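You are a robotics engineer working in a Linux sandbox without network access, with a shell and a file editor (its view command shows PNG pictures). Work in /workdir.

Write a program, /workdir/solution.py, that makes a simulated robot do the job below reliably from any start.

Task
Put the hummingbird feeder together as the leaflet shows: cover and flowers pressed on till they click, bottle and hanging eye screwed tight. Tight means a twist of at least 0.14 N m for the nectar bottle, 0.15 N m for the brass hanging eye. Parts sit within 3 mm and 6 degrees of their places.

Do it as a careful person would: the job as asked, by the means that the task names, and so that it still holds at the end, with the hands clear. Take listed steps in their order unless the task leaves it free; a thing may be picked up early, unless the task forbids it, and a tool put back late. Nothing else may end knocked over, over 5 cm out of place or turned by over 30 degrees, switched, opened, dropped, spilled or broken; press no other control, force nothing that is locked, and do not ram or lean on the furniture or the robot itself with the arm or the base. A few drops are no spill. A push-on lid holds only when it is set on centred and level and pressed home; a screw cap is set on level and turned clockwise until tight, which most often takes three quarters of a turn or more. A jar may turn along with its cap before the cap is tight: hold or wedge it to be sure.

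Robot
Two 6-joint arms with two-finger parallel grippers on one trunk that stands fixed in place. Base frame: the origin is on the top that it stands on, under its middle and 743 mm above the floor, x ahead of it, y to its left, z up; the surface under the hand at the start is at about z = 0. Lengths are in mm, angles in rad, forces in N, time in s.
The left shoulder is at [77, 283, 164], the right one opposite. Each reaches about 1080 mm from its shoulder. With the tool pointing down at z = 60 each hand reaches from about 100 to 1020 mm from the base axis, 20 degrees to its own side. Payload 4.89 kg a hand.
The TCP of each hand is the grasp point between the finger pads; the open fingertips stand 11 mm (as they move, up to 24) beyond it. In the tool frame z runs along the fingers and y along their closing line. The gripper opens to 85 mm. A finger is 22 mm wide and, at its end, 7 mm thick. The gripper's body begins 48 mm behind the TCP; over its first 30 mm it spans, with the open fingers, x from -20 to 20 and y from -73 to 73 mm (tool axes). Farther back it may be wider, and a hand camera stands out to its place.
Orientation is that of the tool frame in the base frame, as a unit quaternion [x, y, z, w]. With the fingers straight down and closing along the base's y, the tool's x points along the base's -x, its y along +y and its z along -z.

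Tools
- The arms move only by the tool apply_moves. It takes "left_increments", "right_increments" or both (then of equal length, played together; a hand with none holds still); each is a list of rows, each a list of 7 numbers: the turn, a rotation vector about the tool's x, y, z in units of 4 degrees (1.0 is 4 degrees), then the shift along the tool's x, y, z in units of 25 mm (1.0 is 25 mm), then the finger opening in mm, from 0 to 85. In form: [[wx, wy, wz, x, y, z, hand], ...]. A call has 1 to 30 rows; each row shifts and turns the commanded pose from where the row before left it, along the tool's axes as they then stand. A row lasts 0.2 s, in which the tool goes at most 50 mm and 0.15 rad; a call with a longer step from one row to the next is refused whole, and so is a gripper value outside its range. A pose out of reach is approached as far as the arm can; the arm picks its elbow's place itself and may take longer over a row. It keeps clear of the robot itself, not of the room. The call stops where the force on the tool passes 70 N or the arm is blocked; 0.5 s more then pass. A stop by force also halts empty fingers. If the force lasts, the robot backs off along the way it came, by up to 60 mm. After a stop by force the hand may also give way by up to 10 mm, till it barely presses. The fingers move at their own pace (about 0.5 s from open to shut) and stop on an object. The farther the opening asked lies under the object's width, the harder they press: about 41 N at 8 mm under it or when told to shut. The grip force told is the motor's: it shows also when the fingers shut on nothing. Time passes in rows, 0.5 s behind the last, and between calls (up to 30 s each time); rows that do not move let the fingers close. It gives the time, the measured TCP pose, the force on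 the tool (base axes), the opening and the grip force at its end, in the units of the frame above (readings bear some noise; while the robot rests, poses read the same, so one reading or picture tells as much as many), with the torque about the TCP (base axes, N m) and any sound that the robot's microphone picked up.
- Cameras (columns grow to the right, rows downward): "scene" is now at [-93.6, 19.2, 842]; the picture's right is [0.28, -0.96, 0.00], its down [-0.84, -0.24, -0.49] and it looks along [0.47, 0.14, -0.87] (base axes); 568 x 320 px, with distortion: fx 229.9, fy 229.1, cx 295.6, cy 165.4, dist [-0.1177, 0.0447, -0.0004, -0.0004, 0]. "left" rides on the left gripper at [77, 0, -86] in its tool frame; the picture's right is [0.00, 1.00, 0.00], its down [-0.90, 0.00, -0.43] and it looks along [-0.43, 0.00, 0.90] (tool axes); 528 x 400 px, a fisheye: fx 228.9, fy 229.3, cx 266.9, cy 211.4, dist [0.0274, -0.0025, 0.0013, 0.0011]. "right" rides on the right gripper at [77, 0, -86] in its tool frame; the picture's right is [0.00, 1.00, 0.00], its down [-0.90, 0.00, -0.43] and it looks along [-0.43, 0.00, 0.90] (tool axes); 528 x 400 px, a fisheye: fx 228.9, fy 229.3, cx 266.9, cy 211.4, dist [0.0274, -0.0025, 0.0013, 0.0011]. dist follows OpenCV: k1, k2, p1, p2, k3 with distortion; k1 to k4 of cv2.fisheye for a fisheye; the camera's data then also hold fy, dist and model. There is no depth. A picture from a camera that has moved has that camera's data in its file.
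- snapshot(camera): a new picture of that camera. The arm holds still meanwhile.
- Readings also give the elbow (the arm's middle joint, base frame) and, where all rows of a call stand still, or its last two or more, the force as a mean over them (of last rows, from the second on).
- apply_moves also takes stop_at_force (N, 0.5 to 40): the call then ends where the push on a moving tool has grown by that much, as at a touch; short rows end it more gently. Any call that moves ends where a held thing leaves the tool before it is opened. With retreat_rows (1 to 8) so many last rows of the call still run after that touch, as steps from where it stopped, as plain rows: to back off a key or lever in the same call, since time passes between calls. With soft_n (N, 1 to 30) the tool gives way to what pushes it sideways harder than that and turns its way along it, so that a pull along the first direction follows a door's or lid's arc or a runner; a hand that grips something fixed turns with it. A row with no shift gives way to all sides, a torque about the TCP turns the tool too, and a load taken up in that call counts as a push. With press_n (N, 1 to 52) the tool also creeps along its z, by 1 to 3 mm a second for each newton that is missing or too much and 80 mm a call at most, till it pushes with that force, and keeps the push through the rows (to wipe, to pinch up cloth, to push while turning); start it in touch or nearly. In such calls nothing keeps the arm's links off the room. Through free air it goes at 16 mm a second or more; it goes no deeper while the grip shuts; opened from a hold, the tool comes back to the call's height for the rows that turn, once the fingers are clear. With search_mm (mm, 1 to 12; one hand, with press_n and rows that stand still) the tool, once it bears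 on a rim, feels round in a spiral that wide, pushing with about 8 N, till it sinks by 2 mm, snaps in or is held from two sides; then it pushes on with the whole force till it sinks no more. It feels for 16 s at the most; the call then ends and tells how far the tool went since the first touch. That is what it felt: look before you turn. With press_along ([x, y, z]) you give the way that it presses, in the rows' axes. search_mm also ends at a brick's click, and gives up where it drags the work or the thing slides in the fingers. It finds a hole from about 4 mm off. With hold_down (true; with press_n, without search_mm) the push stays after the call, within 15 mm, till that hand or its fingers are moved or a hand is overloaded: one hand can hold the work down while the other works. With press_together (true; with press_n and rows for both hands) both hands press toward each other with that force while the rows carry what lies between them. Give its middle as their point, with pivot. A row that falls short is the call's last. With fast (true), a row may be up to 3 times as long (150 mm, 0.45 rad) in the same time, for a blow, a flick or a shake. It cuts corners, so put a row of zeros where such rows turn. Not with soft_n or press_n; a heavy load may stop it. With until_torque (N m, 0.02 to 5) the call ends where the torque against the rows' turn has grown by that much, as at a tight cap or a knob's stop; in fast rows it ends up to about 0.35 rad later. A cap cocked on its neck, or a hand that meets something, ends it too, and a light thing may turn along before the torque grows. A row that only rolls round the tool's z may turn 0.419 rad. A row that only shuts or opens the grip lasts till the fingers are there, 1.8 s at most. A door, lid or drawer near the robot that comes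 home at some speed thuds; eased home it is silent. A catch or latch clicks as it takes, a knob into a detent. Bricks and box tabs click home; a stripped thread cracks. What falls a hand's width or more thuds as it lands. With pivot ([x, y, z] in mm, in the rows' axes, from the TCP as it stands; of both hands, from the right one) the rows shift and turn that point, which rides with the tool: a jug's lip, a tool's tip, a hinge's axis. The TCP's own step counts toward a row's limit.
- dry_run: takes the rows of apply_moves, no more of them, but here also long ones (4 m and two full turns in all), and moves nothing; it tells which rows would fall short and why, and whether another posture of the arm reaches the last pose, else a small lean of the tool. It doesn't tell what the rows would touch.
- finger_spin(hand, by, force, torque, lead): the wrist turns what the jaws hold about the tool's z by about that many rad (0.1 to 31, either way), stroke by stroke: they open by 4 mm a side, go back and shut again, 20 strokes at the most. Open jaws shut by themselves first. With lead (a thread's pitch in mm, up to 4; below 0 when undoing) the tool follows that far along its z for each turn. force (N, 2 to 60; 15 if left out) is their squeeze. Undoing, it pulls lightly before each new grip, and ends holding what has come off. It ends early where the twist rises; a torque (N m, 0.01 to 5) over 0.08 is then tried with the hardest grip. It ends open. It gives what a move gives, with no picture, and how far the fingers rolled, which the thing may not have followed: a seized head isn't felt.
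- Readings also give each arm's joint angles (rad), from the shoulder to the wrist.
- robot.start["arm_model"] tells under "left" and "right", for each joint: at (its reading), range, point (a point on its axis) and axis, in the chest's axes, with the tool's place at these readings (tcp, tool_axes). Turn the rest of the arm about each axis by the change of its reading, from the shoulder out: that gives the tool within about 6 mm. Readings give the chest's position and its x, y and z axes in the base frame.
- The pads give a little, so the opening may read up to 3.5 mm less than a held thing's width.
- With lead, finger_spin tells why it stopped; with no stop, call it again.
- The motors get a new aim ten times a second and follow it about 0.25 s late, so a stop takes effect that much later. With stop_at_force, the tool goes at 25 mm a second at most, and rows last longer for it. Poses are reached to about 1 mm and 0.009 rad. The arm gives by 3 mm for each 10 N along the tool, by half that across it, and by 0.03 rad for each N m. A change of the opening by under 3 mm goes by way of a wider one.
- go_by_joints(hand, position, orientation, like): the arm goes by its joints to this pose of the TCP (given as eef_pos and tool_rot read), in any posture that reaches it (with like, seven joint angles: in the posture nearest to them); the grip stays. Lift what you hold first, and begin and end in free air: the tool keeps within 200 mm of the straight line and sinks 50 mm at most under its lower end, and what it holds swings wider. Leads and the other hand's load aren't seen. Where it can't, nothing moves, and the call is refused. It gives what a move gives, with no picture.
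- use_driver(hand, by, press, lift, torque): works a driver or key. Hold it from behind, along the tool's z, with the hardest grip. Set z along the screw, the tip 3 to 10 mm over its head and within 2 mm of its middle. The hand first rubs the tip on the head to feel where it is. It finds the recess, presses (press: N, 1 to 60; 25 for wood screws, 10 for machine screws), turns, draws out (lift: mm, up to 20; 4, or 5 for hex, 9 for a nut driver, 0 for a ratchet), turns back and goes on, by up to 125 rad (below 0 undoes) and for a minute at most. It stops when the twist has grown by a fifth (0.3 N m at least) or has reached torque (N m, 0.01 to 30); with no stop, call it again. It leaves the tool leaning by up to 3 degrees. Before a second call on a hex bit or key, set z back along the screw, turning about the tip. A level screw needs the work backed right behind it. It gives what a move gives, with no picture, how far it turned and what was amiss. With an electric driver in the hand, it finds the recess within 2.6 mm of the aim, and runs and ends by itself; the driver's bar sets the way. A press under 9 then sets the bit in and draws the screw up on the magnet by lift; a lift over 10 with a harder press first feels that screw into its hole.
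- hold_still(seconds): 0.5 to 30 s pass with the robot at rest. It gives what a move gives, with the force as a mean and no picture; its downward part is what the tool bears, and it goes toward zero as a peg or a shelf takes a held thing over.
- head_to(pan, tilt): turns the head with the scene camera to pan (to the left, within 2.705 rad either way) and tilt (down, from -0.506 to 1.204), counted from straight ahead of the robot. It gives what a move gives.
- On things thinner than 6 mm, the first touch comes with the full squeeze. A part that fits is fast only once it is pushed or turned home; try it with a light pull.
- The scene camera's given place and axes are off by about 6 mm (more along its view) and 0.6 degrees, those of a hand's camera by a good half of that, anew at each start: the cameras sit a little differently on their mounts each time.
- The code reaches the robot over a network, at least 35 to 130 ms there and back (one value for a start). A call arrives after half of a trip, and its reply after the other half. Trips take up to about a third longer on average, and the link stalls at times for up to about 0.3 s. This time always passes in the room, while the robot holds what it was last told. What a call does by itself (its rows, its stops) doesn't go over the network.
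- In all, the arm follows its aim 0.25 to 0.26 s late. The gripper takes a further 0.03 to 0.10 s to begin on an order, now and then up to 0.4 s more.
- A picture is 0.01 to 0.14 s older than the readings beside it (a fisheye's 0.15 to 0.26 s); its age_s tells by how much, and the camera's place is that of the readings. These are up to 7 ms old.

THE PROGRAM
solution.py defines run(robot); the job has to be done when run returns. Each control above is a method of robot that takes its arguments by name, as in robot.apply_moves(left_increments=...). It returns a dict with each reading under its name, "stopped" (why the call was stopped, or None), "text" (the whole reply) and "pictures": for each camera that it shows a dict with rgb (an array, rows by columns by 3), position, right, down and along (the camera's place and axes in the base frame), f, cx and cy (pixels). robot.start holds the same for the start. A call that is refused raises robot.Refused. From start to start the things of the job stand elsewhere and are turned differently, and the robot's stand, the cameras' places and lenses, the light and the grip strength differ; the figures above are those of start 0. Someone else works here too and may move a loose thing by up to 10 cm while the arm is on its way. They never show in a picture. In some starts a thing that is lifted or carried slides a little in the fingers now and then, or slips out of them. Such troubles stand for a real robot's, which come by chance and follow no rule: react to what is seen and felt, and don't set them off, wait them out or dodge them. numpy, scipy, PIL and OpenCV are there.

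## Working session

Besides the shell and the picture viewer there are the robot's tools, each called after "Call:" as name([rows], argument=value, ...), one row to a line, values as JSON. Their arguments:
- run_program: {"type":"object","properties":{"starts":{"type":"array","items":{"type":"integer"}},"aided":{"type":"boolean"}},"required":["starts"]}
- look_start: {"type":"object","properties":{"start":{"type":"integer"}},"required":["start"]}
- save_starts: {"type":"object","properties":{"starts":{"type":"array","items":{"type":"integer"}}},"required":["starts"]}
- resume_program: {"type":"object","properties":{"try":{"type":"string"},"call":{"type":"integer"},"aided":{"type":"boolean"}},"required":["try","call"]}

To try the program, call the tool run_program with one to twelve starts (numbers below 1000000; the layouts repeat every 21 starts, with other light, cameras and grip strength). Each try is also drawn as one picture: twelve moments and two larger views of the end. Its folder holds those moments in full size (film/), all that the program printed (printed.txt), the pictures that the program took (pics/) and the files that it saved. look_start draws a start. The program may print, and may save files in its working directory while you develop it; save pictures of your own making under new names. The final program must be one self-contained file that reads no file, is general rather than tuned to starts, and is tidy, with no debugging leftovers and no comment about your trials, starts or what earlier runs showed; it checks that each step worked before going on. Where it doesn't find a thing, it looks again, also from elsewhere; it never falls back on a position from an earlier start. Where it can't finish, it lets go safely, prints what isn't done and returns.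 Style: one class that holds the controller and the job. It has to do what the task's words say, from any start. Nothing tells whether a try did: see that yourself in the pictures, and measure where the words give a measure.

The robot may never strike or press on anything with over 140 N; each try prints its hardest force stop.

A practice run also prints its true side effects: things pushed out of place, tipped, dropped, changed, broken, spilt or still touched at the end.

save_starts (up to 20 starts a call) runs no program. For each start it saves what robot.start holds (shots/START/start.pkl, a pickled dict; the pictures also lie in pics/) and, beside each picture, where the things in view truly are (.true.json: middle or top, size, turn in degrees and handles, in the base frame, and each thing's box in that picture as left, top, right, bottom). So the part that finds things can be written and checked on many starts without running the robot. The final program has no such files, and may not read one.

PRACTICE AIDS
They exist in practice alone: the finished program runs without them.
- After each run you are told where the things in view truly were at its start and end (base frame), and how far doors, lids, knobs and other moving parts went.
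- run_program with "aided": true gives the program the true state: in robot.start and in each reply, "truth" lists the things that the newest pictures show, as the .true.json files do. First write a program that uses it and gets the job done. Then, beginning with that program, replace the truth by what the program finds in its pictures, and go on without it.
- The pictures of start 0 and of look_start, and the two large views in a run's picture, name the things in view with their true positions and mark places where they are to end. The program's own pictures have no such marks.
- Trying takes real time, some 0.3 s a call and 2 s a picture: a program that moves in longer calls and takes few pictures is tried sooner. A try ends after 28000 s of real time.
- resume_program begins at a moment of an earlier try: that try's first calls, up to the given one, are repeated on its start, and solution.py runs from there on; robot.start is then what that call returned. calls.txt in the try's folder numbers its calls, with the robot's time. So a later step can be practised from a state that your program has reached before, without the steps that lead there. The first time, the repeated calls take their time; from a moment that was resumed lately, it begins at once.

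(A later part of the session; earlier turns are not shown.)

```bash
cd /workdir && cat src/g1_motion* src/g2_seeing*
```

```text
# ---------------------------------------------------------------- the job

class FeederJob:
    """Drives the robot and puts the feeder together, one arm at a time."""

    def __init__(self, robot):
        self.robot, self.reading = robot, robot.start
        self.shoulder = {hand: np.add(robot.start["chest position"], robot.start["arm_model"][hand]["point"][0])
                         for hand in HANDS}
        self.command = dict.fromkeys(HANDS, 85.0)
        self.correction = dict.fromkeys(HANDS + ("scene",), np.eye(4))
        self.calibrated = set()
        self.things, self.feeder = [], []
        self.names = itertools.count()
        self.held = None
        self.sounds = []

    # ------------------------------------------------------------ readings and plain moves

    def call(self, control, **arguments):
        self.reading = getattr(self.robot, control)(**arguments)
        for line in re.findall(r"heard: (.*)", self.reading["text"]):
            self.sounds += re.findall(r"[a-z]+", line)

    def tool(self, hand):
        return frame(self.reading[hand + "_eef_pos"], Rotation.from_quat(self.reading[hand + "_tool_rot"]).as_matrix())

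    def width(self, hand):
        return self.reading[hand + "_opening"]

    def play(self, hand, poses, **options):
        """Goes through these poses, a row for each. Tells whether the move was stopped."""
        for first in range(0, len(poses), 30):
            before, rows = self.tool(hand), []
            if first and np.linalg.norm((poses[first - 1] - before)[:3, 3]) > 6:
                before = poses[first - 1]
            for pose in poses[first:first + 30]:
                step, before = inverse(before) @ pose, pose
                rows.append([*map(float, turn_vector(step[:3, :3]) / np.radians(4)), *map(float, step[:3, 3] / 25),
                             float(self.command[hand])])
            self.call("apply_moves", **{hand + "_increments": rows}, **options)
            if self.reading["stopped"]:
                return True
        return False

    def move(self, hand, pose, step=20.0, **options):
        return self.play(hand, [*straight(self.tool(hand), pose, step), pose], **options)

    def settle(self, hand, pose, within=0.6):
        """Corrects the hand until its measured pose is the one asked for."""
        for _ in range(4):
            error = inverse(self.tool(hand)) @ pose
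            if np.linalg.norm(error[:3, 3]) < within and np.linalg.norm(turn_vector(error[:3, :3])) < 0.012 * within / 0.6:
                return
            self.move(hand, pose, 10.0)

    def back_off(self, hand, by=HOVER):
        self.move(hand, self.tool(hand) @ frame(-by * UP), 12.0)

    def fingers(self, hand, opening):
        self.command[hand] = float(np.clip(opening, 0, 85))
        self.call("apply_moves", **{hand + "_increments": [[0.0] * 6 + [self.command[hand]]]})

    # ------------------------------------------------------------ keeping clear

    def of_kind(self, kind):
        return [thing for thing in self.things if thing.kind == kind]

    def bulk(self, hand, opening=None):
        """The hand and what it holds, or else the bare hand at this opening, as balls in the tool frame."""
        balls = hand_balls(opening or min(self.width(hand), 85))
        if self.held and self.held.hand == hand and not opening:
            points = apply(self.held.in_hand, np.vstack([cloud[::3] for _, cloud in solids(self.held.kind)]))
            balls = np.vstack([balls, np.column_stack([points, np.zeros(len(points))])])
        return balls

    def room_from_things(self, balls, ignore=()):
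        """Least distance of each set of balls from the table and the things on it."""
        room = (balls[..., 2] - balls[..., 3]).min(-1)
        for thing in self.things:
            if thing is not self.held and thing not in ignore:
                distance = distance_to(thing.kind, apply(inverse(thing.pose), balls[..., :3])) - balls[..., 3]
                room = np.minimum(room, distance.min(-1) - (8 if thing.kind == "leaflet" else 0))
        return room

    def room_for_arm(self, hand, poses, balls):
        """What is left of the margins that the arm keeps from itself, the mast, the things and the wall."""
        links, exists = arm_links(self.shoulder[hand], SIDE[hand], poses)
        arm, tool = link_balls(links[:, 2:]), placed_balls(poses, balls)
        wrist = np.concatenate([link_balls(links[:, 5:]), tool], 1)
        whole = np.concatenate([arm, tool], 1)
        rooms = [np.where(exists, 1e3, -1e3), capsule_room(wrist, links[:, :3]) - 36, capsule_room(whole, MAST) - 34,
                 capsule_room(tool, links[:, 3:5]) - 30, self.room_from_things(arm[:, 16:]) - 20]
        for leaflet in self.of_kind("leaflet"):
            local, base = (apply(inverse(leaflet.pose), points) for points in (whole[..., :3], self.shoulder[hand]))
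            wall = base[1] + 72 if base[1] > -130 else 120 + 0.33 * abs(local[..., 0])
            rooms.append((wall - local[..., 1] - whole[..., 3]).min(-1))
        return np.min(rooms, axis=0)

    def room(self, hand, poses, margin=18.0, opening=None, ignore=()):
        balls = self.bulk(hand, opening)
        return np.minimum(self.room_for_arm(hand, poses, balls),
                          self.room_from_things(placed_balls(poses, balls), ignore) - margin)

    def capsules(self, hand, pose):
        """An arm with its hand, as capsules."""
        balls = placed_balls(pose[None], np.array([[0, 0, -20, 62], [0, 0, -75, 76], [75, 0, -100, 28]], float))[0]
        links = arm_links(self.shoulder[hand], SIDE[hand], pose[None])[0][0]
        return np.vstack([links, np.column_stack([balls[:, :3], balls])])

    def room_from_other(self, hand, poses, other_pose):
        links = arm_links(self.shoulder[hand], SIDE[hand], poses)[0]
        balls = np.concatenate([link_balls(links[:, 2:]), placed_balls(poses, self.bulk(hand)[::2])], 1)
        return capsule_room(balls, self.capsules(OTHER[hand], other_pose)) - 38

    def parking(self, hand):
        """High poses in which an arm may wait, the nearest first."""
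        bearings = SIDE[hand] * np.array([0.0, -0.45, 0.4, 0.85, 1.3] if self.of_kind("leaflet") else [0.0, -0.45])
        position = self.shoulder[hand] * [1, 1, 0] + PARKING_RADIUS * heading(bearings) + PARKING_HEIGHT * UP
        poses = poses_with_roll(self.shoulder[hand], SIDE[hand], position, np.tile(-UP, (len(bearings), 1)), 0 * bearings)
        poses = poses[self.room(hand, poses) >= 0]
        return sorted(poses, key=lambda pose: gap(pose, self.tool(hand))) or [self.tool(hand)]

    def workable(self, hand, poses, margin=18.0, opening=None, ignore=()):
        """Room at these poses, given that the other arm may be parked wherever it suits."""
        room = self.room(hand, poses, margin, opening, ignore)
        good = room >= 0
        if good.any():
            apart = np.max([self.room_from_other(hand, poses[good], pose) for pose in self.parking(OTHER[hand])], axis=0)
            room[good] = np.where(apart < 0, apart, room[good])
        return room

    def route(self, hand, goal, other_pose):
        """The first way to the goal that is clear, or at least no tighter than its ends are."""
        step = 25.0 if self.held and self.held.hand == hand else 40.0
        for poses in routes(self.shoulder[hand], SIDE[hand], self.tool(hand), goal, step):
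            room = np.minimum(self.room(hand, poses), self.room_from_other(hand, poses, other_pose))
            from_ends = np.linalg.norm(poses[:, None, :3, 3] - poses[[0, -1], :3, 3], axis=-1)
            if (room >= np.minimum(room[[0, -1]] - 1.5 + 0.1 * from_ends, 0).min(1)).all():
                return poses[1:]
        return None

    def travel(self, hand, goal, then=()):
        """Goes to a pose in free air, if there is a way. The other arm is parked clear of the poses that follow, too."""
        other = OTHER[hand]
        for waiting in self.parking(other):
            if self.room_from_other(hand, np.array([goal, *then]), waiting).min() < 0:
                continue
            way = self.route(hand, goal, waiting)
            parked = np.linalg.norm((waiting - self.tool(other))[:3, 3]) < 15
            way_out = [] if parked or way is None else self.route(other, waiting, self.tool(hand))
            if way is not None and way_out is not None:
                self.follow(other, way_out)
                self.follow(hand, way)
                return True
        return False

    def park(self, hand):
        for pose in self.parking(hand):
            way = self.route(hand, pose, self.tool(OTHER[hand]))
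            if way is not None:
                return self.follow(hand, way)

    def follow(self, hand, way):
        if len(way) and (self.play(hand, way) or np.linalg.norm((way[-1] - self.tool(hand))[:3, 3]) > 15):
            raise RuntimeError(f"the {hand} arm was held up on its way")
        if len(way) > 1 and np.linalg.norm((way[-1] - self.tool(hand))[:3, 3]) > 5:
            self.move(hand, way[-1])

    # ------------------------------------------------------------ seeing

    def look(self, camera):
        return self.view_of(camera, self.robot.snapshot(camera=camera)["pictures"][camera])

    def view_of(self, camera, picture):
        arms = [self.capsules(hand, self.tool(hand))[:7 if hand == camera else None] for hand in HANDS]
        pole = np.linspace([0, 0, 100, 20], [-140, 0, 745, 20], 30)
        robot = np.vstack([link_balls(np.vstack([MAST[:2], *arms])), pole])
        gripper = () if camera == "scene" else (camera, self.tool(camera), min(self.width(camera), 85))
        return develop(make_view(picture, self.correction[camera], robot, *gripper))

    def look_at(self, hand, target, distance, slant, roll):
        """A list with one picture of a point, from the side that leaves the wrist nearest to this roll, or with none."""
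        others = [other for other in self.things if np.linalg.norm(other.pose[:2, 3] - target[:2]) > 15]
        for farther, flatter in ((0, 1), (50, 1), (50, 0.7), (140, 1), (140, 0.6), (260, 0.7)):
            poses = view_poses(target, distance + farther, slant * flatter)
            poses = poses[self.workable(hand, poses) >= 0]
            blocked = [hidden(target, (pose @ CAMERA)[:3, 3], others, slack=7.0) for pose in poses]
            for pose in poses[np.argsort(abs(self.roll(hand, poses) - roll) + 2.5 * np.array(blocked))[:4]]:
                if self.travel(hand, pose):
                    return [self.look(hand)]
        return []

    def roll(self, hand, poses=None):
        return roll_of(self.shoulder[hand], SIDE[hand], self.tool(hand) if poses is None else poses)

    def others(self, thing):
        return [other for other in self.things if other is not thing]

    def loose(self, kind):
        return [thing for thing in self.of_kind(kind) if thing not in self.feeder]

    def missing(self):
        return [kind for kind in ("dish", *dict.fromkeys(ORDER)) if len(self.of_kind(kind)) < max(ORDER.count(kind), 1)]

    def add(self, kind, pose):
        self.things.append(SimpleNamespace(name=next(self.names), kind=kind, pose=pose, tries=0, fast=kind == "dish"))

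    def floor_at(self, place):
        """Height of what a small thing would lie on at this place."""
        for thing in self.of_kind("block") + [thing for thing in self.feeder if thing.kind == "cover"]:
            top = 20.0 if thing.kind == "block" else 34.0
            if distance_to(thing.kind, apply(inverse(thing.pose), [*place[:2], top - 2])) < 0:
                return top
        return 0.0

    def finds(self, kind, views, others, tilts, wanted=lambda place: True):
        """Likely poses of a thing, on the table or on other things, that no other thing takes up, as (score, pose)."""
        found, radius = [], SHAPES[kind]["blob"][2]
        for tilt, floor in itertools.product(tilts, (0.0, 20.0, 34.0) if radius < 30 else (0.0,)):
            found += candidates(kind, views, others, tilt, floor,
                                lambda place: wanted(place) and (radius > 30 or self.floor_at(place) == floor))
        return [(score, pose) for score, pose in found if score > 0.3 and self.vacant(kind, pose, others)]

    def vacant(self, kind, pose, others):
        patch, radius = patch_of(kind, pose), SHAPES[kind]["blob"][2]
        return all(distance_to(other.kind, apply(inverse(other.pose), patch)) > min(0.25 * radius, 8) for other in others)

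    def identify(self, views, tipped):
        """Finds everything but the feeder anew in these views: the large things first, and the clearest of them first."""
        self.things = self.feeder + self.of_kind("leaflet") * bool(self.feeder)
        for kinds in (("dish", "cover", "roof", "block"), ("bottle", "cup", "flower", "eye")):
            found = [(score, kind, pose) for kind in kinds if kind in self.missing() + ["block"]
                     for score, pose in self.finds(kind, views, self.things, (0.0, *SHAPES[kind].get("tipped", ()) * tipped))]
            for _, kind, pose in sorted(found, key=lambda entry: -entry[0]):
                if len(self.of_kind(kind)) < max(ORDER.count(kind), 1) and self.vacant(kind, pose, self.things):
                    self.add(kind, pose)
            if not self.of_kind("leaflet"):
                score, pose = find_leaflet(views, np.array([np.zeros(3)] + [thing.pose[:3, 3] for thing in self.things]))
                if score > 0.25:
                    self.add("leaflet", pose)

    def survey(self):
        """Looks over the table with all three cameras, from further places as long as a part is missing."""
        for hand in HANDS:
            self.park(hand)
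        views = []
        for pan in (1.5, -1.3, 0.2):
            self.call("head_to", pan=pan, tilt=1.2)
            views.append(self.look("scene"))
        for swing, height in ((0.0, 365), (1.3, 340), (-1.3, 340)):
            for hand, lookouts in LOOKOUTS.items():
                for x, y, yaw in lookouts:
                    pose = frame([x, y, height], fingers_down(yaw + swing, -0.2))
                    if self.workable(hand, pose[None])[0] >= 0 and self.travel(hand, pose):
                        views.append(self.look(hand))
                self.identify(views, tipped=bool(self.feeder or swing))
            if not self.missing():
                break
        self.feeder = self.feeder or self.of_kind("dish")
        if not self.feeder:
            raise RuntimeError("the nectar dish was not found")

    def shows(self, thing, view):
        return likeness([window(view, thing.kind, thing.pose)], thing.kind, thing.pose)

    def refine(self, thing, views, others):
        """Fits a loose thing to the edges in the views. Gives the share of its edges that agrees."""
        patch = patch_of(thing.kind, thing.pose)
        raised = float(self.floor_at(patch) > 0 and thing.kind != "block")
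        spins = thing.kind in ("eye", "block") or 0.3 < tilt_of(thing.pose) < 3
        spread = [3, 3, 6 * raised, 0.03 * raised, 0.03 * raised, 0.2 * spins]
        agreement = fit_edges(views, [([thing], frame(patch), spread)], others, reaches=(8, 5, 3, 2, 1.5)[1 - int(raised):])
        if thing.kind == "cover":
            spin_into_place(views, [thing])
            agreement = fit_edges(views, [([thing], frame(patch), [1, 1, 0, 0, 0, 0.03])], others, reaches=(2, 1.5))
        return agreement

    def recognise(self, part, views, reach=150.0):
        """Finds a loose part within reach of its last place, and how it lies. Tells whether it is there."""
        last, others, trials = patch_of(part.kind, part.pose), self.others(part), []
        tilts = (0.0, *SHAPES[part.kind].get("tipped", ()))
        found = self.finds(part.kind, views, others, tilts, lambda place: np.linalg.norm((place - last)[:2]) < reach)
        found = [(score - np.linalg.norm((patch_of(part.kind, pose) - last)[:2]) / 1000
                  - (0.03 + 0.05 * (len(views) < 2)) * (tilt_of(pose) > 0.3), pose) for score, pose in found]
        for score, pose in sorted(found, key=lambda entry: -entry[0])[:4]:
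            trial = SimpleNamespace(kind=part.kind, pose=pose)
            trials.append((score + 0.4 * self.refine(trial, views, others), trial.pose))
        merit, pose = max(trials, key=lambda entry: entry[0], default=(0, None))
        if merit > 0.5:
            part.pose = pose
        return merit > 0.5

    def fit_feeder(self, views):
        """Measures where the feeder stands, also if it was moved. Tells whether it was seen."""
        before, marker = [thing.pose for thing in self.feeder], self.feeder[0]
        for thing in self.feeder:
            marker = thing if thing.kind in ("cover", "roof") else marker

        def fit_from(jump):
            for thing, pose in zip(self.feeder, before):
                thing.pose = shifted(pose, jump)
            pivot, copies = frame(self.feeder[0].pose[:3, 3]), [dict(view) for view in views]
            slack = [0, 0, 6 * (views[0]["hand"] not in self.calibrated), 0, 0, 0]
            fit_edges(copies, [(self.feeder, pivot, [3, 3, 0, 0, 0, 0])], self.things, slack, (7, 4, 2.5))
            if marker.kind != "roof":
                spin_into_place(copies, self.feeder)
            return fit_edges(copies, [(self.feeder, pivot, [1, 1, 0, 0, 0, 0.03])], self.things, slack, (2, 1.5))

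        if fit_from(0) < 0.5:
            for thing, pose in zip(self.feeder, before):
                thing.pose = pose
            found = candidates(marker.kind, views, self.of_kind("leaflet"), floor=marker.pose[2, 3],
                               wanted=lambda place: np.linalg.norm(place[:2] - marker.pose[:2, 3]) < 160)
            jumps = [np.zeros(3)] + [(pose - marker.pose)[:3, 3] * [1, 1, 0] for score, pose in found[:2] if score > 0.15]
            if fit_from(max(jumps, key=fit_from)) < 0.33:
                for thing, pose in zip(self.feeder, before):
                    thing.pose = pose
                return False
        stack = [thing for thing in self.feeder if thing.kind in ("bottle", "roof", "cup", "eye") and thing.fast]
        if stack:
            fit_edges(views, [(stack, frame(stack[0].pose[:3, 3]), [0.3, 0.3, 0, 0.006, 0.006, 0])], self.things,
                      reaches=(3, 2, 1.5))
        return True

    def feeder_top(self):
        return max(apply(thing.pose, 2 * extent(thing.kind)[0])[2] for thing in self.feeder)

    def view_feeder(self, hand, height, distance, slant, roll):
        """Looks at the feeder at this height and measures it; from farther off and other sides if it does not show."""
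        for farther, aside in ((0, 0), (120, 1.5), (0, -1.5), (200, 3)):
            target = self.feeder[0].pose[:3, 3] + height * UP
            views = self.look_at(hand, target, distance + farther, slant, wrap(roll + aside))
            if views and self.fit_feeder(views) and np.linalg.norm(self.feeder[0].pose[:2, 3] - target[:2]) < 40:
                return views
        raise RuntimeError("the feeder is not to be seen")

    def calibrate(self, hand):
        """Finds how a hand's camera sits on its mount, from views all round the feeder."""
        if hand in self.calibrated:
            return
        views, side, height = [], np.sign(self.roll(hand)) or 1.0, min(self.feeder_top() / 2, 60)
        for distance, slant, roll in ((200, 0.45, 2.4), (270, 0.75, 0.8), (200, 0.45, -0.8), (230, 0.6, -2.4)):
            before = self.feeder[0].pose
            view = self.view_feeder(hand, height, distance + 2 * (height - 15), slant, side * roll)
            views = views * (gap(before, self.feeder[0].pose) < 20) + view
        groups = [(self.feeder, frame(self.feeder[0].pose[:3, 3]), [5, 5, 0, 0, 0, 0.05])]
        groups += [([thing], frame(thing.pose[:3, 3]), [5, 5, 0, 0, 0, 0]) for thing in self.loose("cover") + self.loose("roof")]
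        given = views[0]["pose"]
        if fit_edges(views, groups, self.things, [4, 4, 4, 0.007, 0.007, 0.007], (9, 7, 5, 3, 2, 1.5, 1.5)) < 0.35 or len(views) < 3:
            raise RuntimeError(f"the {hand} camera could not be calibrated")
        self.correction[hand] = self.correction[hand] @ inverse(given) @ views[0]["pose"]
        self.calibrated.add(hand)
```

```bash
cd /workdir && cat src/g3_handling* 
```

```text
    # ------------------------------------------------------------ picking up and putting down

    def grasps(self, part, lean):
        """Tool poses (stance, offset on the pad) that hold a part with this extra lean, their costs, and the part's width."""
        tilt, bearing = tilt_of(part.pose), np.arctan2(part.pose[1, 2], part.pose[0, 2])
        height, deepest, width = GRIPS[part.kind][-1 if tilt > 0.3 else 0]
        point, leans = apply(part.pose, height * UP), {lean, -lean}
        lowest = point[2] - deepest if tilt <= 0.3 else self.floor_at(point) + 1.8
        if tilt > 2.6:
            stances = [(yaw, way * (0.75 - lean), 0) for yaw in YAWS for way in (-1, 1)]
        elif tilt > 0.3:
            stances = [(bearing + np.pi * (way > 0), way * tilt / 2 + more, 0) for way in (-1, 1) for more in leans]
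        elif part.kind == "eye":
            stances = [(yaw_of(part.pose) + half + askew, slope, 12 * abs(askew))
                       for half in (0, np.pi) for askew in (0, -0.3, 0.3, -0.6, 0.6) for slope in leans]
        else:
            stances = [(yaw, slope, 0) for yaw in YAWS for slope in leans]
        poses, costs = [], []
        for (yaw, slope, cost), side in itertools.product(stances, (0, -4, 4, -7, 7)):
            axes = fingers_down(yaw, slope)
            corner = 11 * abs(axes[2, 0]) + side * axes[2, 0]
            depth = min(deepest, (point[2] - lowest - corner) / np.cos(slope))
            sound = depth > -1 and abs(slope) < 1.1 and (slope or not side or part.kind not in PITCH)
            poses.append(frame(point - axes @ [side, 0, fingertip(width) - depth], axes))
            costs.append(cost + 0.5 * abs(side) + 0.6 * (deepest - depth) if sound else np.inf)
        return np.reshape(poses, (-1, 5, 4, 4)), np.reshape(costs, (-1, 5)), width

    def best_grasp(self, part, hands):
        """The hand, pose, opening and width of the roomiest grasp among those that lean least, or None."""
        for lean in (0.0, 0.2, 0.4, 0.6):
            poses, costs, width = self.grasps(part, lean)
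            ways = poses[:, :, None] @ np.array([frame(-back * UP) for back in (0, 15, 40, HOVER)])
            options, efforts = [], {}
            for hand in hands:
                room = self.workable(hand, ways[:, 0, ::3].reshape(-1, 4, 4), -50.0, width + 15).reshape(-1, 2).min(1)
                roll = self.roll(hand, poses[:, 0])
                effort = 0.5 * abs(roll - self.roll(hand)) + 0.5 * abs(roll) + 3 * hands.index(hand) - 0.1 * np.minimum(room, 12)
                efforts[hand] = np.where(room >= 0, effort, np.inf)
            for extra in (15, 9):
                opening = max(width, 27 * (part.kind == "eye")) + extra
                balls = placed_balls(ways.reshape(-1, 4, 4), hand_balls(opening)).reshape(costs.size, -1, 4)
                room = self.room_from_things(balls, [part]).reshape(costs.shape)
                own = distance_to(part.kind, apply(inverse(part.pose), balls[..., :3])) - balls[..., 3]
                fits = (room > 1) & (own.min(1).reshape(costs.shape) > -0.5)
                for hand in hands:
                    cost = np.where(fits, costs + efforts[hand][:, None] - 1.5 * np.minimum(room, 5) - 0.2 * extra, np.inf)
                    options.append((cost.min(), hand, poses.reshape(-1, 4, 4)[cost.argmin()], opening, width))
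            cost, *choice = min(options, key=lambda option: option[0])
            if cost < np.inf:
                return choice
        return None

    def find(self, part):
        """Chooses a hand for a loose part and finds the part with its camera. Gives the hand and its view."""
        hands = sorted(HANDS, key=lambda hand: (hand not in self.calibrated, hand == "left"))
        choice = self.best_grasp(part, hands)
        hand = choice[0] if choice else min(HANDS, key=lambda hand: abs(np.linalg.norm(part.pose[:3, 3] - self.shoulder[hand]) - 550))
        self.calibrate(hand)
        middle, size = middle_of(part.kind, part.pose), extent(part.kind)[1]
        roll = 1.3 * (part.tries % 3 - 1) * bool(part.tries)
        for distance, slant, aside, reach in ((165 + size, 0.8, 0, 60), (300 + size, 0.5, 0.9, 170), (380 + size, 0.45, -1.5, 400)):
            views = self.look_at(hand, middle, distance, slant, roll + aside)
            if views and self.recognise(part, views, reach):
                if tilt_of(part.pose) > 0.3:
                    views += self.look_at(hand, middle_of(part.kind, part.pose), 165 + size, 0.5, self.roll(hand) - 1.6 * np.sign(self.roll(hand)))
                    self.recognise(part, views, 30)
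                return hand, views
        self.survey()
        raise RuntimeError(f"the {NAMES[part.kind]} had to be searched for")

    def hover(self, part):
        """Brings an open hand over a loose part, measuring it until the grasp stands firm. Gives that grasp."""
        hand, views = self.find(part)
        for number in range(5):
            choice = self.best_grasp(part, [hand])
            if choice is None:
                raise RuntimeError(f"no room to grip the {NAMES[part.kind]}")
            _, grasp, opening, _ = choice
            above = grasp @ frame(-HOVER * UP)
            change = inverse(self.tool(hand)) @ above
            if abs(self.command[hand] - opening) > 1:
                self.fingers(hand, opening)
            if number and np.linalg.norm(change[:3, 3]) < 12 and np.linalg.norm(turn_vector(change[:3, :3])) < 0.6:
                if np.linalg.norm(change[:3, 3]) > 4 or np.linalg.norm(turn_vector(change[:3, :3])) > 0.1:
                    self.move(hand, above)
                return choice
            if not self.travel(hand, above, [grasp]):
                raise RuntimeError(f"no way to the {NAMES[part.kind]}")
            view = self.look(hand)
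            views = (views[:2] if self.shows(part, view) > 0.25 else []) + [view]
            if not self.recognise(part, views, 30 if len(views) > 1 else 150):
                raise RuntimeError(f"the {NAMES[part.kind]} is no longer where it was")
            for block in self.of_kind("block"):
                if distance_to("block", apply(inverse(block.pose), part.pose[:3, 3])) < 60:
                    self.refine(block, views, self.others(block))
        raise RuntimeError(f"the {NAMES[part.kind]} does not show clearly")

    def grip(self, part, hand, grasp, opening, width):
        """Goes in from the hovering pose and shuts the fingers on a part."""
        for back, step, within in ((20, 8.0, 1.6), (0, 4.0, 0.9)):
            if self.move(hand, grasp @ frame(-back * UP), step, stop_at_force=4.0):
                self.back_off(hand)
                raise RuntimeError(f"the fingers met something on the way to the {NAMES[part.kind]}")
            self.settle(hand, grasp @ frame(-back * UP), within)
        self.fingers(hand, 0)
        if not width - 4 < self.width(hand) < width + 3.5:
            self.fingers(hand, opening)
            self.back_off(hand)
            raise RuntimeError(f"the fingers did not shut on the {NAMES[part.kind]}")
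        part.hand, part.width, part.opening, self.held = hand, self.width(hand), opening, part
        part.grip = GRIPS[part.kind][-1 if tilt_of(part.pose) > 0.3 else 0][0] * UP
        self.square(part)

    def square(self, part):
        """Notes how a part sits in the hand, given that the pads have centred it and lined it up."""
        pose = inverse(self.tool(part.hand)) @ part.pose
        along = unit(pose[:3, 2] * [1, 0, 1])
        across = unit(pose[:3, 1] - along * (along @ pose[:3, 1]))
        if part.kind == "eye" and part.width < 12:
            across = np.array([0, np.sign(across[1]), 0])
        axes = np.column_stack([np.cross(across, along), across, along])
        part.in_hand = frame(apply(pose, part.grip) * [1, 0, 1] - axes @ part.grip, axes)

    def carried(self):
        """Pose of the held part. Raises an error if it has left the fingers."""
        part = self.held
        if self.width(part.hand) < part.width - 3.5:
            self.held = None
            raise RuntimeError(f"the {NAMES[part.kind]} slipped out of the fingers")
        part.pose = self.tool(part.hand) @ part.in_hand
        return part.pose

    def fit_held(self, view):
        """Measures how the held part sits in the hand, as it may have slid."""
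        part = self.held
        pivot = frame(apply(self.carried(), part.grip), view["tool"][:3, :3])
        fit_edges([view], [([part], pivot, [0.7, 0.4, 2.5, 0.01, 0.04, 0.01])], [], reaches=(8, 5, 3, 2, 1.5))
        part.in_hand = inverse(view["tool"]) @ part.pose

    def lift(self, by):
        self.move(self.held.hand, shifted(self.tool(self.held.hand), by * UP), 6.0)
        self.carried()

    def lower(self, pose, force, step):
        """Lowers the held part towards a pose until it bears on something. Gives the pose it has then."""
        part = self.held
        self.play(part.hand, straight(self.tool(part.hand), pose @ inverse(part.in_hand), step), stop_at_force=force)
        return self.carried()

    def let_go(self):
        part, self.held = self.held, None
        self.fingers(part.hand, part.opening)
        self.back_off(part.hand)

    def put_down(self):
        """Sets the held part on a free spot near the feeder, upright or as near to it as the hand can turn it."""
        part, hand = self.held, self.held.hand
        self.fit_held(self.look(hand))
        lean = np.arctan2(-part.in_hand[0, 2], -part.in_hand[2, 2])
        lean = lean if abs(lean) < 1.15 else 0.8 * np.sign(lean)
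        middle, size = extent(part.kind)
        spots = np.vstack([self.feeder[0].pose[:3, 3] + radius * heading(YAWS) for radius in (150, 185, 220)])
        space = np.min([distance_to(thing.kind, apply(inverse(thing.pose), spots + 12 * UP)) for thing in self.others(part)], 0)
        space = np.minimum(space, np.linalg.norm(spots, axis=1) - 110) - min(size, 72)
        cost = np.linalg.norm(spots - part.pose[:3, 3], axis=1) - 6 * np.minimum(space, 55)
        for spot in spots[[k for k in np.argsort(cost) if space[k] > 12]]:
            poses = []
            for yaw in YAWS:
                axes = fingers_down(yaw, lean) @ part.in_hand[:3, :3]
                lowest = min((cloud @ axes[2]).min() for _, cloud in solids(part.kind))
                poses.append(frame([*(spot - axes @ middle)[:2], -lowest], axes))
            tools = np.array(poses) @ inverse(part.in_hand)
            raised = [tools + frame(8 * UP) - np.eye(4), tools + frame(40 * UP) - np.eye(4), tools @ frame(-HOVER * UP)]
            room = np.min([self.workable(hand, each, 3.0, part.opening) for each in raised], axis=0)
            for k in [k for k in np.argsort(abs(self.roll(hand, tools) - self.roll(hand))) if room[k] >= 0][:3]:
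                if self.travel(hand, raised[1][k], [tools[k]]):
                    self.move(hand, raised[0][k], 8.0, stop_at_force=4.0)
                    self.settle(hand, raised[0][k])
                    self.lower(shifted(poses[k], -5 * UP), 2.5, 0.7)
                    return self.let_go()
        raise RuntimeError(f"no free spot for the {NAMES[part.kind]}")

    def fetch(self, kind):
        """Ends with a part of this kind hanging straight in the fingers. Sets it down first if it cannot be held so."""
        if not self.loose(kind):
            self.survey()
        if not self.loose(kind):
            raise RuntimeError(f"no {NAMES[kind]} was found")
        part = min(self.loose(kind), key=lambda part: (part.tries, gap(part.pose, self.feeder[0].pose)))
        try:
            for _ in range(5):
                self.grip(part, *self.hover(part))
                self.lift(25 + self.floor_at(part.pose[:3, 3]))
                if part.in_hand[2, 2] < -0.99 and tilt_of(part.pose) < 0.15:
                    return part
                self.put_down()
        finally:
            part.tries += 1
        raise RuntimeError(f"the {NAMES[kind]} does not stay upright")
```

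```bash
cd /workdir && cat src/g4_job*; cat x2.py dev.py ed.py
```

```text
    # ------------------------------------------------------------ putting parts on

    def seats(self, kind):
        """Poses in which a part of this kind is home on the feeder as it now stands."""
        base, places, spins = self.feeder[:2][-1].pose, [np.zeros(3)], YAWS[::6] if kind == "cover" else YAWS
        if kind == "flower":
            filled = [thing.pose[:3, 3] for thing in self.feeder if thing.kind == "flower"]
            places = [hole for hole in HOLES if all(np.linalg.norm(apply(base, hole) - flower) > 25 for flower in filled)]
        elif kind in ("roof", "cup", "eye"):
            places = [apply(inverse(base) @ self.of_kind("bottle")[0].pose, 192 * UP)]
        return np.array([frame([*apply(base, place)[:2], FITS[kind][3]], turn(UP * (yaw_of(base) + spin)))
                         for place in places for spin in spins])

    def bring(self, part):
        """Carries the held part to the feeder, measures both, and holds the part over its seat. Gives that seat."""
        hand, (rim, _, _, home) = part.hand, FITS[part.kind]
        aside = 45 + max(radius for radius, _ in SHAPES[part.kind]["profile"])
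        for number in range(4):
            tools = self.seats(part.kind) @ inverse(part.in_hand)
            clear = self.feeder_top() + 22 - home
            rise = max(clear, self.feeder_top() + 0.9 * aside - tools[0, 2, 3]) + 50 * number
            lookouts = (tools + frame(rise * UP) - np.eye(4)) @ frame([-aside, 0, 0])
            room = np.minimum(self.workable(hand, tools, 0.5, part.width + 8), self.workable(hand, lookouts))
            cost = abs(self.roll(hand, tools) - (2.6 if part.kind in PITCH else self.roll(hand) / 2)) - np.minimum(room, 1.0)
            for k in [k for k in np.argsort(cost) if room[k] >= 0][:6]:
                if self.travel(hand, lookouts[k], [tools[k]]):
                    break
            else:
                raise RuntimeError(f"no way to the feeder with the {NAMES[part.kind]}")
            view = self.look(hand)
            self.fit_held(view)
            if self.fit_feeder([view]):
                seat = self.seats(part.kind)[k]
                tool = seat @ inverse(part.in_hand)
                if gap(tool, tools[k]) < 30 and np.linalg.norm(turn_vector(tool[:3, :3] @ tools[k][:3, :3].T)) < 0.35:
                    self.move(hand, shifted(tool, clear * UP), 15.0)
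                    self.carried()
                    return seat
        raise RuntimeError("the feeder is not to be seen")

    def hold_at(self, pose):
        """Brings the held part's foot over the place of this pose."""
        part = self.held
        for _ in range(3):
            error = (pose - self.carried())[:3, 3]
            if np.linalg.norm(error * [1, 1, 0.3]) < 0.45 * FITS[part.kind][2]:
                return
            self.move(part.hand, pose @ inverse(part.in_hand), 6.0, stop_at_force=4.0)

    def feel_in(self, part, seat):
        """Taps the held part on the likeliest spots round its seat until it sinks in."""
        rim, sink, capture, home = FITS[part.kind]
        spots = np.stack(np.meshgrid(*[np.arange(-4, 4.1, 0.25)] * 2), -1).reshape(-1, 2)
        prior = (1 + (spots ** 2).sum(1) / 2.5) ** -3
        catches = np.exp(-(np.linalg.norm(spots[:, None] - spots, axis=-1) / capture) ** 4)
        taps, start = [], rim + 5
        for _ in range(24):
            rim = max([rim] + [height for _, height in taps])
            belief = prior.copy()
            for spot, height in taps:
                caught = np.exp(-(np.linalg.norm(spots - spot, axis=1) / capture) ** 4)
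                belief *= 0.01 + caught if height < rim - 0.6 * sink else 1 - 0.85 * caught
            aim = shifted(seat, [*spots[np.argmax(catches @ belief)], -home])
            self.hold_at(shifted(aim, start * UP))
            pose = self.lower(shifted(self.carried(), (rim - sink - 2.5 - part.pose[2, 3]) * UP), 2.5, 0.8)
            if pose[2, 3] < rim - 0.6 * sink:
                return
            taps.append(((pose - seat)[:2, 3], pose[2, 3]))
            start = max(height for _, height in taps) + 2.5
            self.lift(start - pose[2, 3])
        raise RuntimeError(f"the {NAMES[part.kind]} does not go in")

    def clicked(self):
        """Tells whether the last thing heard of the snap joints was one of them taking."""
        return [sound for sound in self.sounds if sound in ("snap", "click", "pop")][-1:] in (["snap"], ["click"])

    def press(self, part):
        """Pushes the held part down to its seat, harder each time until it clicks if it is to click."""
        home, clicks = FITS[part.kind][3], part.kind in ("cover", "flower")
        for force in (4.0, 5.5, 7.0, 9.0):
            if self.carried()[2, 3] > home + 8:
                self.lower(shifted(part.pose, (home + 5 - part.pose[2, 3]) * UP), 3.0, 2.5)
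            self.lower(shifted(part.pose, (home - 6 - part.pose[2, 3]) * UP), force, 0.5)
            if part.pose[2, 3] < home + 2.5 and (self.clicked() or not clicks):
                break
            self.lift(1.0)

    def twist(self, part, angle, step, press, **options):
        """Turns the held part clockwise about its own axis while pressing on it. Gives the torque against that."""
        tool, axis = self.tool(part.hand), frame(apply(self.carried(), part.grip))
        angles = np.linspace(0, angle, int(abs(angle) / step) + 2)[1:31]
        poses = [axis @ frame(axes=turn(-UP * each)) @ inverse(axis) @ tool for each in angles]
        self.play(part.hand, (poses + poses[-1:] * 2)[:30], press_n=press, **options)
        self.carried()
        return self.reading[part.hand + "_ft_torque"][2]

    def wind_back(self, part):
        """Lets go of a part that is being screwed on, turns the wrist back and grips it again."""
        hand, tool, axis = part.hand, self.tool(part.hand), frame(apply(self.carried(), part.grip))
        back = np.pi if part.kind == "eye" else 2.7 - self.roll(hand)
        self.fingers(hand, 40)
        count = int(back / 0.3) + 1
        self.call("apply_moves", **{hand + "_increments": [[0, 0, -np.degrees(back) / 4 / count, 0, 0, 0, 40]] * count})
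        self.settle(hand, axis @ frame(axes=turn(UP * back)) @ inverse(axis) @ tool, 0.5)
        self.fingers(hand, 0)
        self.square(part)

    def screw(self, part):
        """Turns the held part until it is tight, stroke by stroke. Tells whether it got tight."""
        hand, torque, press, turned = part.hand, 0.0, 5.0, 0.0
        for _ in range(80):
            before = self.roll(hand)
            if before < -2.45:
                self.wind_back(part)
                continue
            if torque < 0.08:
                torque = self.twist(part, before + 2.7, 0.12, 4.0, until_torque=0.08)
                torque = max(torque, 0.08 * bool(self.reading["stopped"]))
            else:
                torque = self.twist(part, np.clip((TIGHT + 0.02 - torque) / 0.6, 0.05, 0.15), 0.04, press)
                press = min(press + 0.7, 12.0)
            turned += before - self.roll(hand)
            if torque > TIGHT - 0.02:
                torque = np.mean([torque] + [self.twist(part, 0.0, 1.0, press) for _ in range(3)])
                if torque > TIGHT:
                    return True
            if turned > 2 * np.pi * (2 + 6 / PITCH[part.kind]):
                break
        return False

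    def inspect(self, part):
        """Looks at a part that was put on. Gives how far above its seat it sits, or None if it is not there."""
        home, left_at = FITS[part.kind][3], part.pose[2, 3]
        part.pose = frame(min(self.seats(part.kind), key=lambda seat: gap(seat, part.pose))[:3, 3], turn(UP * yaw_of(part.pose)))
        self.feeder.append(part)
        for roll in (self.roll(part.hand) / 2, 2.0, -2.0):
            views = self.view_feeder(part.hand, middle_of(part.kind, part.pose)[2], 170 + extent(part.kind)[1], 0.8, roll)
            trials = []
            for above in {0, round(left_at - home)}:
                trial = SimpleNamespace(kind=part.kind, pose=shifted(part.pose, above * UP))
                agreement = fit_edges(views, [([trial], frame(trial.pose[:3, 3]), [0.2, 0.2, 3, 0, 0, 0])], self.others(part))
                trials.append((agreement * (self.shows(trial, views[0]) > 0.2), trial.pose[2, 3] - home))
            if max(trials)[0] > 0.3:
                return max(trials)[1]
        self.feeder.remove(part)
        return None

    def grip_again(self, part):
        """Takes hold of a part that is on the feeder but not yet home."""
        choice = self.best_grasp(part, [part.hand])
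        if choice:
            self.fingers(part.hand, choice[2])
        if not (choice and self.travel(part.hand, choice[1] @ frame(-HOVER * UP)) and self.fit_feeder([self.look(part.hand)])):
            raise RuntimeError(f"no way back to the {NAMES[part.kind]}")
        self.grip(part, *(self.best_grasp(part, [part.hand]) or choice))
        self.feeder.remove(part)

    def mount(self, kind):
        """Puts one part on the feeder, makes it fast, and checks by sight that it is home."""
        part, self.sounds = self.feeder[-1], []
        if part.fast:
            part = self.fetch(kind)
            self.feel_in(part, self.bring(part))
        else:
            self.grip_again(part)
        tight = self.screw(part) if kind in PITCH else self.press(part) is None
        if "pop" in self.sounds and not self.clicked():
            self.lower(shifted(part.pose, -5 * UP), 8.0, 0.5)
        part.opening = part.width + 8 if kind == "flower" else part.opening
        self.let_go()
        above = self.inspect(part)
        if above is None:
            raise RuntimeError(f"the {NAMES[kind]} did not stay on")
        part.fast = tight and above < 2.0
        if not part.fast:
            part.pose = shifted(part.pose, above * UP)
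            raise RuntimeError(f"the {NAMES[kind]} is not home yet")

    def recover(self):
        """Leaves the hands empty and free after a step that went wrong."""
        if self.held:
            try:
                self.lift(max(self.feeder_top() + 20 - self.carried()[2, 3], 0) * (gap(self.held.pose, self.feeder[0].pose) < 60))
                self.put_down()
            except RuntimeError as trouble:
                print(trouble)
        if self.held:
            self.let_go()

    def assemble(self):
        self.survey()
        for number, kind in enumerate(ORDER):
            for _ in range(7):
                try:
                    self.mount(kind)
                    break
                except (RuntimeError, self.robot.Refused) as trouble:
                    print(f"Trying again: {trouble}")
                    self.recover()
            else:
                raise RuntimeError("still to go on: " + ", ".join(NAMES[kind] for kind in ORDER[number:]))

    def run(self):
        try:
            self.assemble()
            print("The feeder is put together.")
        except (RuntimeError, self.robot.Refused) as trouble:
            print(f"Not done: {trouble}")
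        for hand in HANDS:
            self.park(hand)


def run(robot):
    FeederJob(robot).run()


import pickle,time,traceback
np.set_printoptions(precision=1,suppress=True,linewidth=200)
SAVE=True
def f1(v): return '('+' '.join(f'{x:.1f}' for x in np.ravel(v))+')'
class Dev(FeederJob):
    n=0;truth=[];calls=0;t0=time.time()
    def log(self,*a): print(f"{self.reading['t']:.0f}s c{self.calls} p{self.n}",*a)
    def call(self,control,**kw):
        self.calls+=1
        super().call(control,**kw)
        h=re.findall(r"heard: (.*)", self.reading["text"])
        if h:self.log('HEARD',h)
        if self.reading['stopped'] and 'as much as' not in self.reading['stopped'] and 'until_torque' not in kw:self.log('STOP',self.reading['stopped'][:150])
    def look(self,c):
        self.calls+=1
        r=self.robot.snapshot(camera=c);self.n+=1;self.truth=r.get('truth') or []
        v=self.view_of(c,r['pictures'][c]);v['n']=self.n
        if SAVE:pickle.dump({'pic':r['pictures'][c],'last':{k:v for k,v in self.reading.items() if k!='pictures'},'truth':self.truth,'corr':self.correction[c],'hand':c,
          'things':[(t.kind,t.pose,t in self.feeder,t is self.held) for t in self.things],'in_hand':self.held.in_hand if self.held else None},open(f'{self.n:03d}.pkl','wb'))
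        return v
    def err(self,t):
        T=[x for x in self.truth if x['name'].endswith(t.kind)]
        if not T:return ''
        m=t.pose[:3,3] if t.kind=='leaflet' else middle_of(t.kind,t.pose);x=min(T,key=lambda x:np.linalg.norm(m-x['centre']))
        return f"err{f1(m-x['centre'])} t{x['tilt']}"+(f" dyaw{np.degrees(wrap(yaw_of(t.pose)-np.radians(x['yaw']),np.pi/2)):.0f}" if t.kind in('cover','dish','eye') else '')
    def survey(self):
        super().survey();self.log('SURVEY',self.missing(),' '.join(f"{t.kind[:3]}({t.pose[0,3]:.0f},{t.pose[1,3]:.0f}"+(f" y{np.degrees(yaw_of(t.pose)):.0f})" if t.kind=='leaflet' else ')') for t in self.things))
    def recognise(self,part,views,reach=150.):
        b=part.pose;r=super().recognise(part,views,reach)
        self.log(' rec',part.kind,len(views),r,f1(part.pose[:3,3]),f'tilt{np.degrees(tilt_of(part.pose)):.0f} moved{gap(b,part.pose):.1f}',self.err(part));return r
    def fit_feeder(self,views):
        b=self.feeder[0].pose;r=super().fit_feeder(views)
        self.log(' feeder',r,f1(self.feeder[0].pose[:2,3]),f'moved{gap(b,self.feeder[0].pose):.1f}',self.err(self.feeder[:2][-1]),*[f'rod{f1(apply(t.pose,192*UP)[:2])}' for t in self.feeder if t.kind=='bottle']);return r
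    def calibrate(self,hand):
        if hand not in self.calibrated:
            super().calibrate(hand);C=self.correction[hand];self.log('CAL',hand,f1(C[:3,3]),f1(np.degrees(turn_vector(C[:3,:3]))*10),self.err(self.feeder[0]))
    def grip(self,part,hand,grasp,opening,width):
        super().grip(part,hand,grasp,opening,width)
        self.log('GRIP',part.kind,hand,f'w{self.width(hand)} lean{np.degrees(np.pi-tilt_of(grasp)):.0f} roll{self.roll(hand):.1f}',f1(apply(part.in_hand,part.grip)))
    def fit_held(self,view):
        p=self.held;b=p.in_hand;super().fit_held(view)
        self.log(' held',p.kind,'shift',f1(apply(p.in_hand,p.grip)-apply(b,p.grip)),'deg',f1(np.degrees(turn_vector(p.in_hand[:3,:3]@b[:3,:3].T))),self.err(p))
    def lower(self,pose,force,step):
        r=super().lower(pose,force,step);h=self.held.hand
        self.log('  low',f'f{force}',f1(r[:3,3]),'stop' if self.reading['stopped'] else '',f1(self.reading[h+'_wrist_force']));return r
    def feel_in(self,part,seat):
        self.log('FEEL',part.kind,f1(seat[:3,3]));super().feel_in(part,seat)
    def twist(self,part,angle,step,press,**kw):
        r=super().twist(part,angle,step,press,**kw)
        self.log('  tw',f'{angle:.2f} roll{self.roll(part.hand):.2f} T{r:.2f}',f1(part.pose[:3,3]),f1(self.reading[part.hand+'_wrist_force']),'stop' if self.reading['stopped'] else '');return r
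    def put_down(self):
        p=self.held;super().put_down();self.log('PUT',p.kind,f1(p.pose[:3,3]),f'tilt{np.degrees(tilt_of(p.pose)):.0f}')
    def inspect(self,part):
        r=super().inspect(part);self.log('INSPECT',part.kind,r,self.err(part),f'real{time.time()-self.t0:.0f}');return r
def run(robot):
    Dev(robot).run()
import pickle,json,glob,os,sys,time
open('/workdir/v/all.py','w').write(''.join(open(f).read() for f in sorted(glob.glob('/workdir/src/*.py'))));exec(compile(open('/workdir/v/all.py').read(),'/workdir/v/all.py','exec'))
np.set_printoptions(precision=2,suppress=True,linewidth=170)
HEIGHT=dict(dish=30,cover=27,flower=21,bottle=192,roof=35,cup=28,eye=45,block=20,leaflet=265)
def truth_things(ts):
    out=[]
    for t in ts:
        k=t['name'].split()[-1]
        c=np.array(t['centre'],float)
        z=c[2]-HEIGHT[k]/2
        out.append(dict(kind=k,pose=frame([c[0],c[1],0 if abs(z)<.8 else z],turn(UP*np.radians(t['yaw']))),tilt=t['tilt'],centre=c))
    return out
JOB=FeederJob(SimpleNamespace(start=pickle.load(open('/workdir/shots/0/start.pkl','rb'))))
def view_from(pic,last,hand,corr=np.eye(4)):
    JOB.reading=last;JOB.correction[hand]=corr;return JOB.view_of(hand,pic)
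def draw(v,things,im=None,sc=1):
    im=cv2.resize(bgr(v),None,fx=sc,fy=sc,interpolation=cv2.INTER_CUBIC) if im is None else im
    for k,p in things:
        if k=='leaflet':P=wire(np.array([[-210,-96,0],[210,-96,0],[210,44,265],[-210,44,265],[-210,-96,0.]]),10)[0]
        elif k=='block':P=solids(k)[0][1]
        else:
            P=edges_of(k,apply(inverse(p),v['pose'][:3,3]))[0];P=P[~hidden(apply(p,P),v['pose'][:3,3],[SimpleNamespace(kind=k,pose=p)])]
        for q in (project(v,apply(p,P))+.5)*sc-.5:
            if abs(q).max()<1e4:cv2.circle(im,tuple(np.round(q).astype(int)),0 if sc<3 else 1,(255,255,0),-1)
    return im
def load(f,corr=np.eye(4)):
    d=pickle.load(open(f,'rb'));p=d['pic']
    hand=min(HANDS,key=lambda h:np.linalg.norm(np.subtract(d['last'][h+'_eef_pos'],p['position']))) if len(p['dist'])==4 else 'scene'
    v=view_from(p,d['last'],hand,corr);v['truth']=truth_things(d['truth'] or []);v['file']=f
    return v
def start_views(s):
    st=pickle.load(open(f'/workdir/shots/{s}/start.pkl','rb'));th={}
    for c in ['scene','left','right']:
        for t in json.load(open(f'/workdir/shots/{s}/pics/000_{c}.true.json'))['things']: th[(t['name'],tuple(t['centre']))]=t
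    return [view_from(st['pictures'][c],st,c) for c in ['scene','left','right']],truth_things(th.values())
def bgr(v): return np.clip(v['rgb'][:,:,::-1],0,255).astype(np.uint8)
def grid(ims,cols,out='/workdir/v/a.png'):
    h=max(i.shape[0] for i in ims);w=max(i.shape[1] for i in ims);rows=(len(ims)+cols-1)//cols
    M=np.zeros((h*rows,w*cols,3),np.uint8)
    for k,i in enumerate(ims):
        r,c=divmod(k,cols);M[r*h:r*h+i.shape[0],c*w:c*w+i.shape[1]]=i
    cv2.imwrite(out,M)
def restore(run,*ns):
    """JOB as it was at the last of these pictures; gives the views"""
    d0=glob.glob(f'/workdir/runs/{run}*')[0] if not os.path.isdir(run) else run;V=[]
    for n in ns:
        d=pickle.load(open(f'{d0}/{n:03d}.pkl','rb'));JOB.things=[];JOB.feeder=[];JOB.held=None
        for k,p,f,h in d['things']:
            JOB.add(k,p);t=JOB.things[-1]
            if f:JOB.feeder.append(t)
            if h:JOB.held=t;t.in_hand=d['in_hand'];t.hand=d['hand'];t.width=d['last'][d['hand']+'_opening'];t.grip=GRIPS[k][0][0]*UP
        JOB.feeder.sort(key=lambda t:(('dish',)+ORDER).index(t.kind))
        v=view_from(d['pic'],d['last'],d['hand'],d['corr']);v['truth']=truth_things(d['truth']);V.append(v)
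    return V
def nearest(kind,xy): return min(JOB.of_kind(kind),key=lambda t:np.linalg.norm(t.pose[:2,3]-xy))
def crop(v,things,at,half=100,sc=4):
    c=(project(v,np.array(at,float))*sc).astype(int);im=cv2.copyMakeBorder(draw(v,things,sc=sc),half,half,half,half,0)
    return im[c[1]:c[1]+2*half,c[0]:c[0]+2*half]
import re
def sub(f,old,new):
    p='/workdir/src/'+f;s=open(p).read();assert s.count(old)==1,(f,old,s.count(old));open(p,'w').write(s.replace(old,new))
def fn(f,name,new):
    """replace a function or method by name"""
    p='/workdir/src/'+f;s=open(p).read();m=re.search(r'^( *)def '+name+r'\(',s,re.M);ind=m.group(1)
    e=re.search(r'^ {0,%d}(?=[^\s])'%len(ind),s[m.end():].split('\n',1)[1],re.M)
    off=m.end()+len(s[m.end():].split('\n',1)[0])+1
    end=off+e.start() if e else len(s)
    body=s[m.start():end];tail=body[len(body.rstrip('\n')):]
    open(p,'w').write(s[:m.start()]+(new.strip('\n')+tail if new else '')+s[end:])
```

```bash
cd /workdir; nproc; ls runs | tail -8; ls runs/023_start7 | head -20
```

```text
2
021_start35
021_start36
021_start37
021_start39
021_start41
022_start0
023_start0
023_start7
001.pkl
002.pkl
003.pkl
004.pkl
005.pkl
006.pkl
007.pkl
008.pkl
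009.pkl
010.pkl
011.pkl
012.pkl
013.pkl
014.pkl
015.pkl
016.pkl
017.pkl
018.pkl
019.pkl
020.pkl
```

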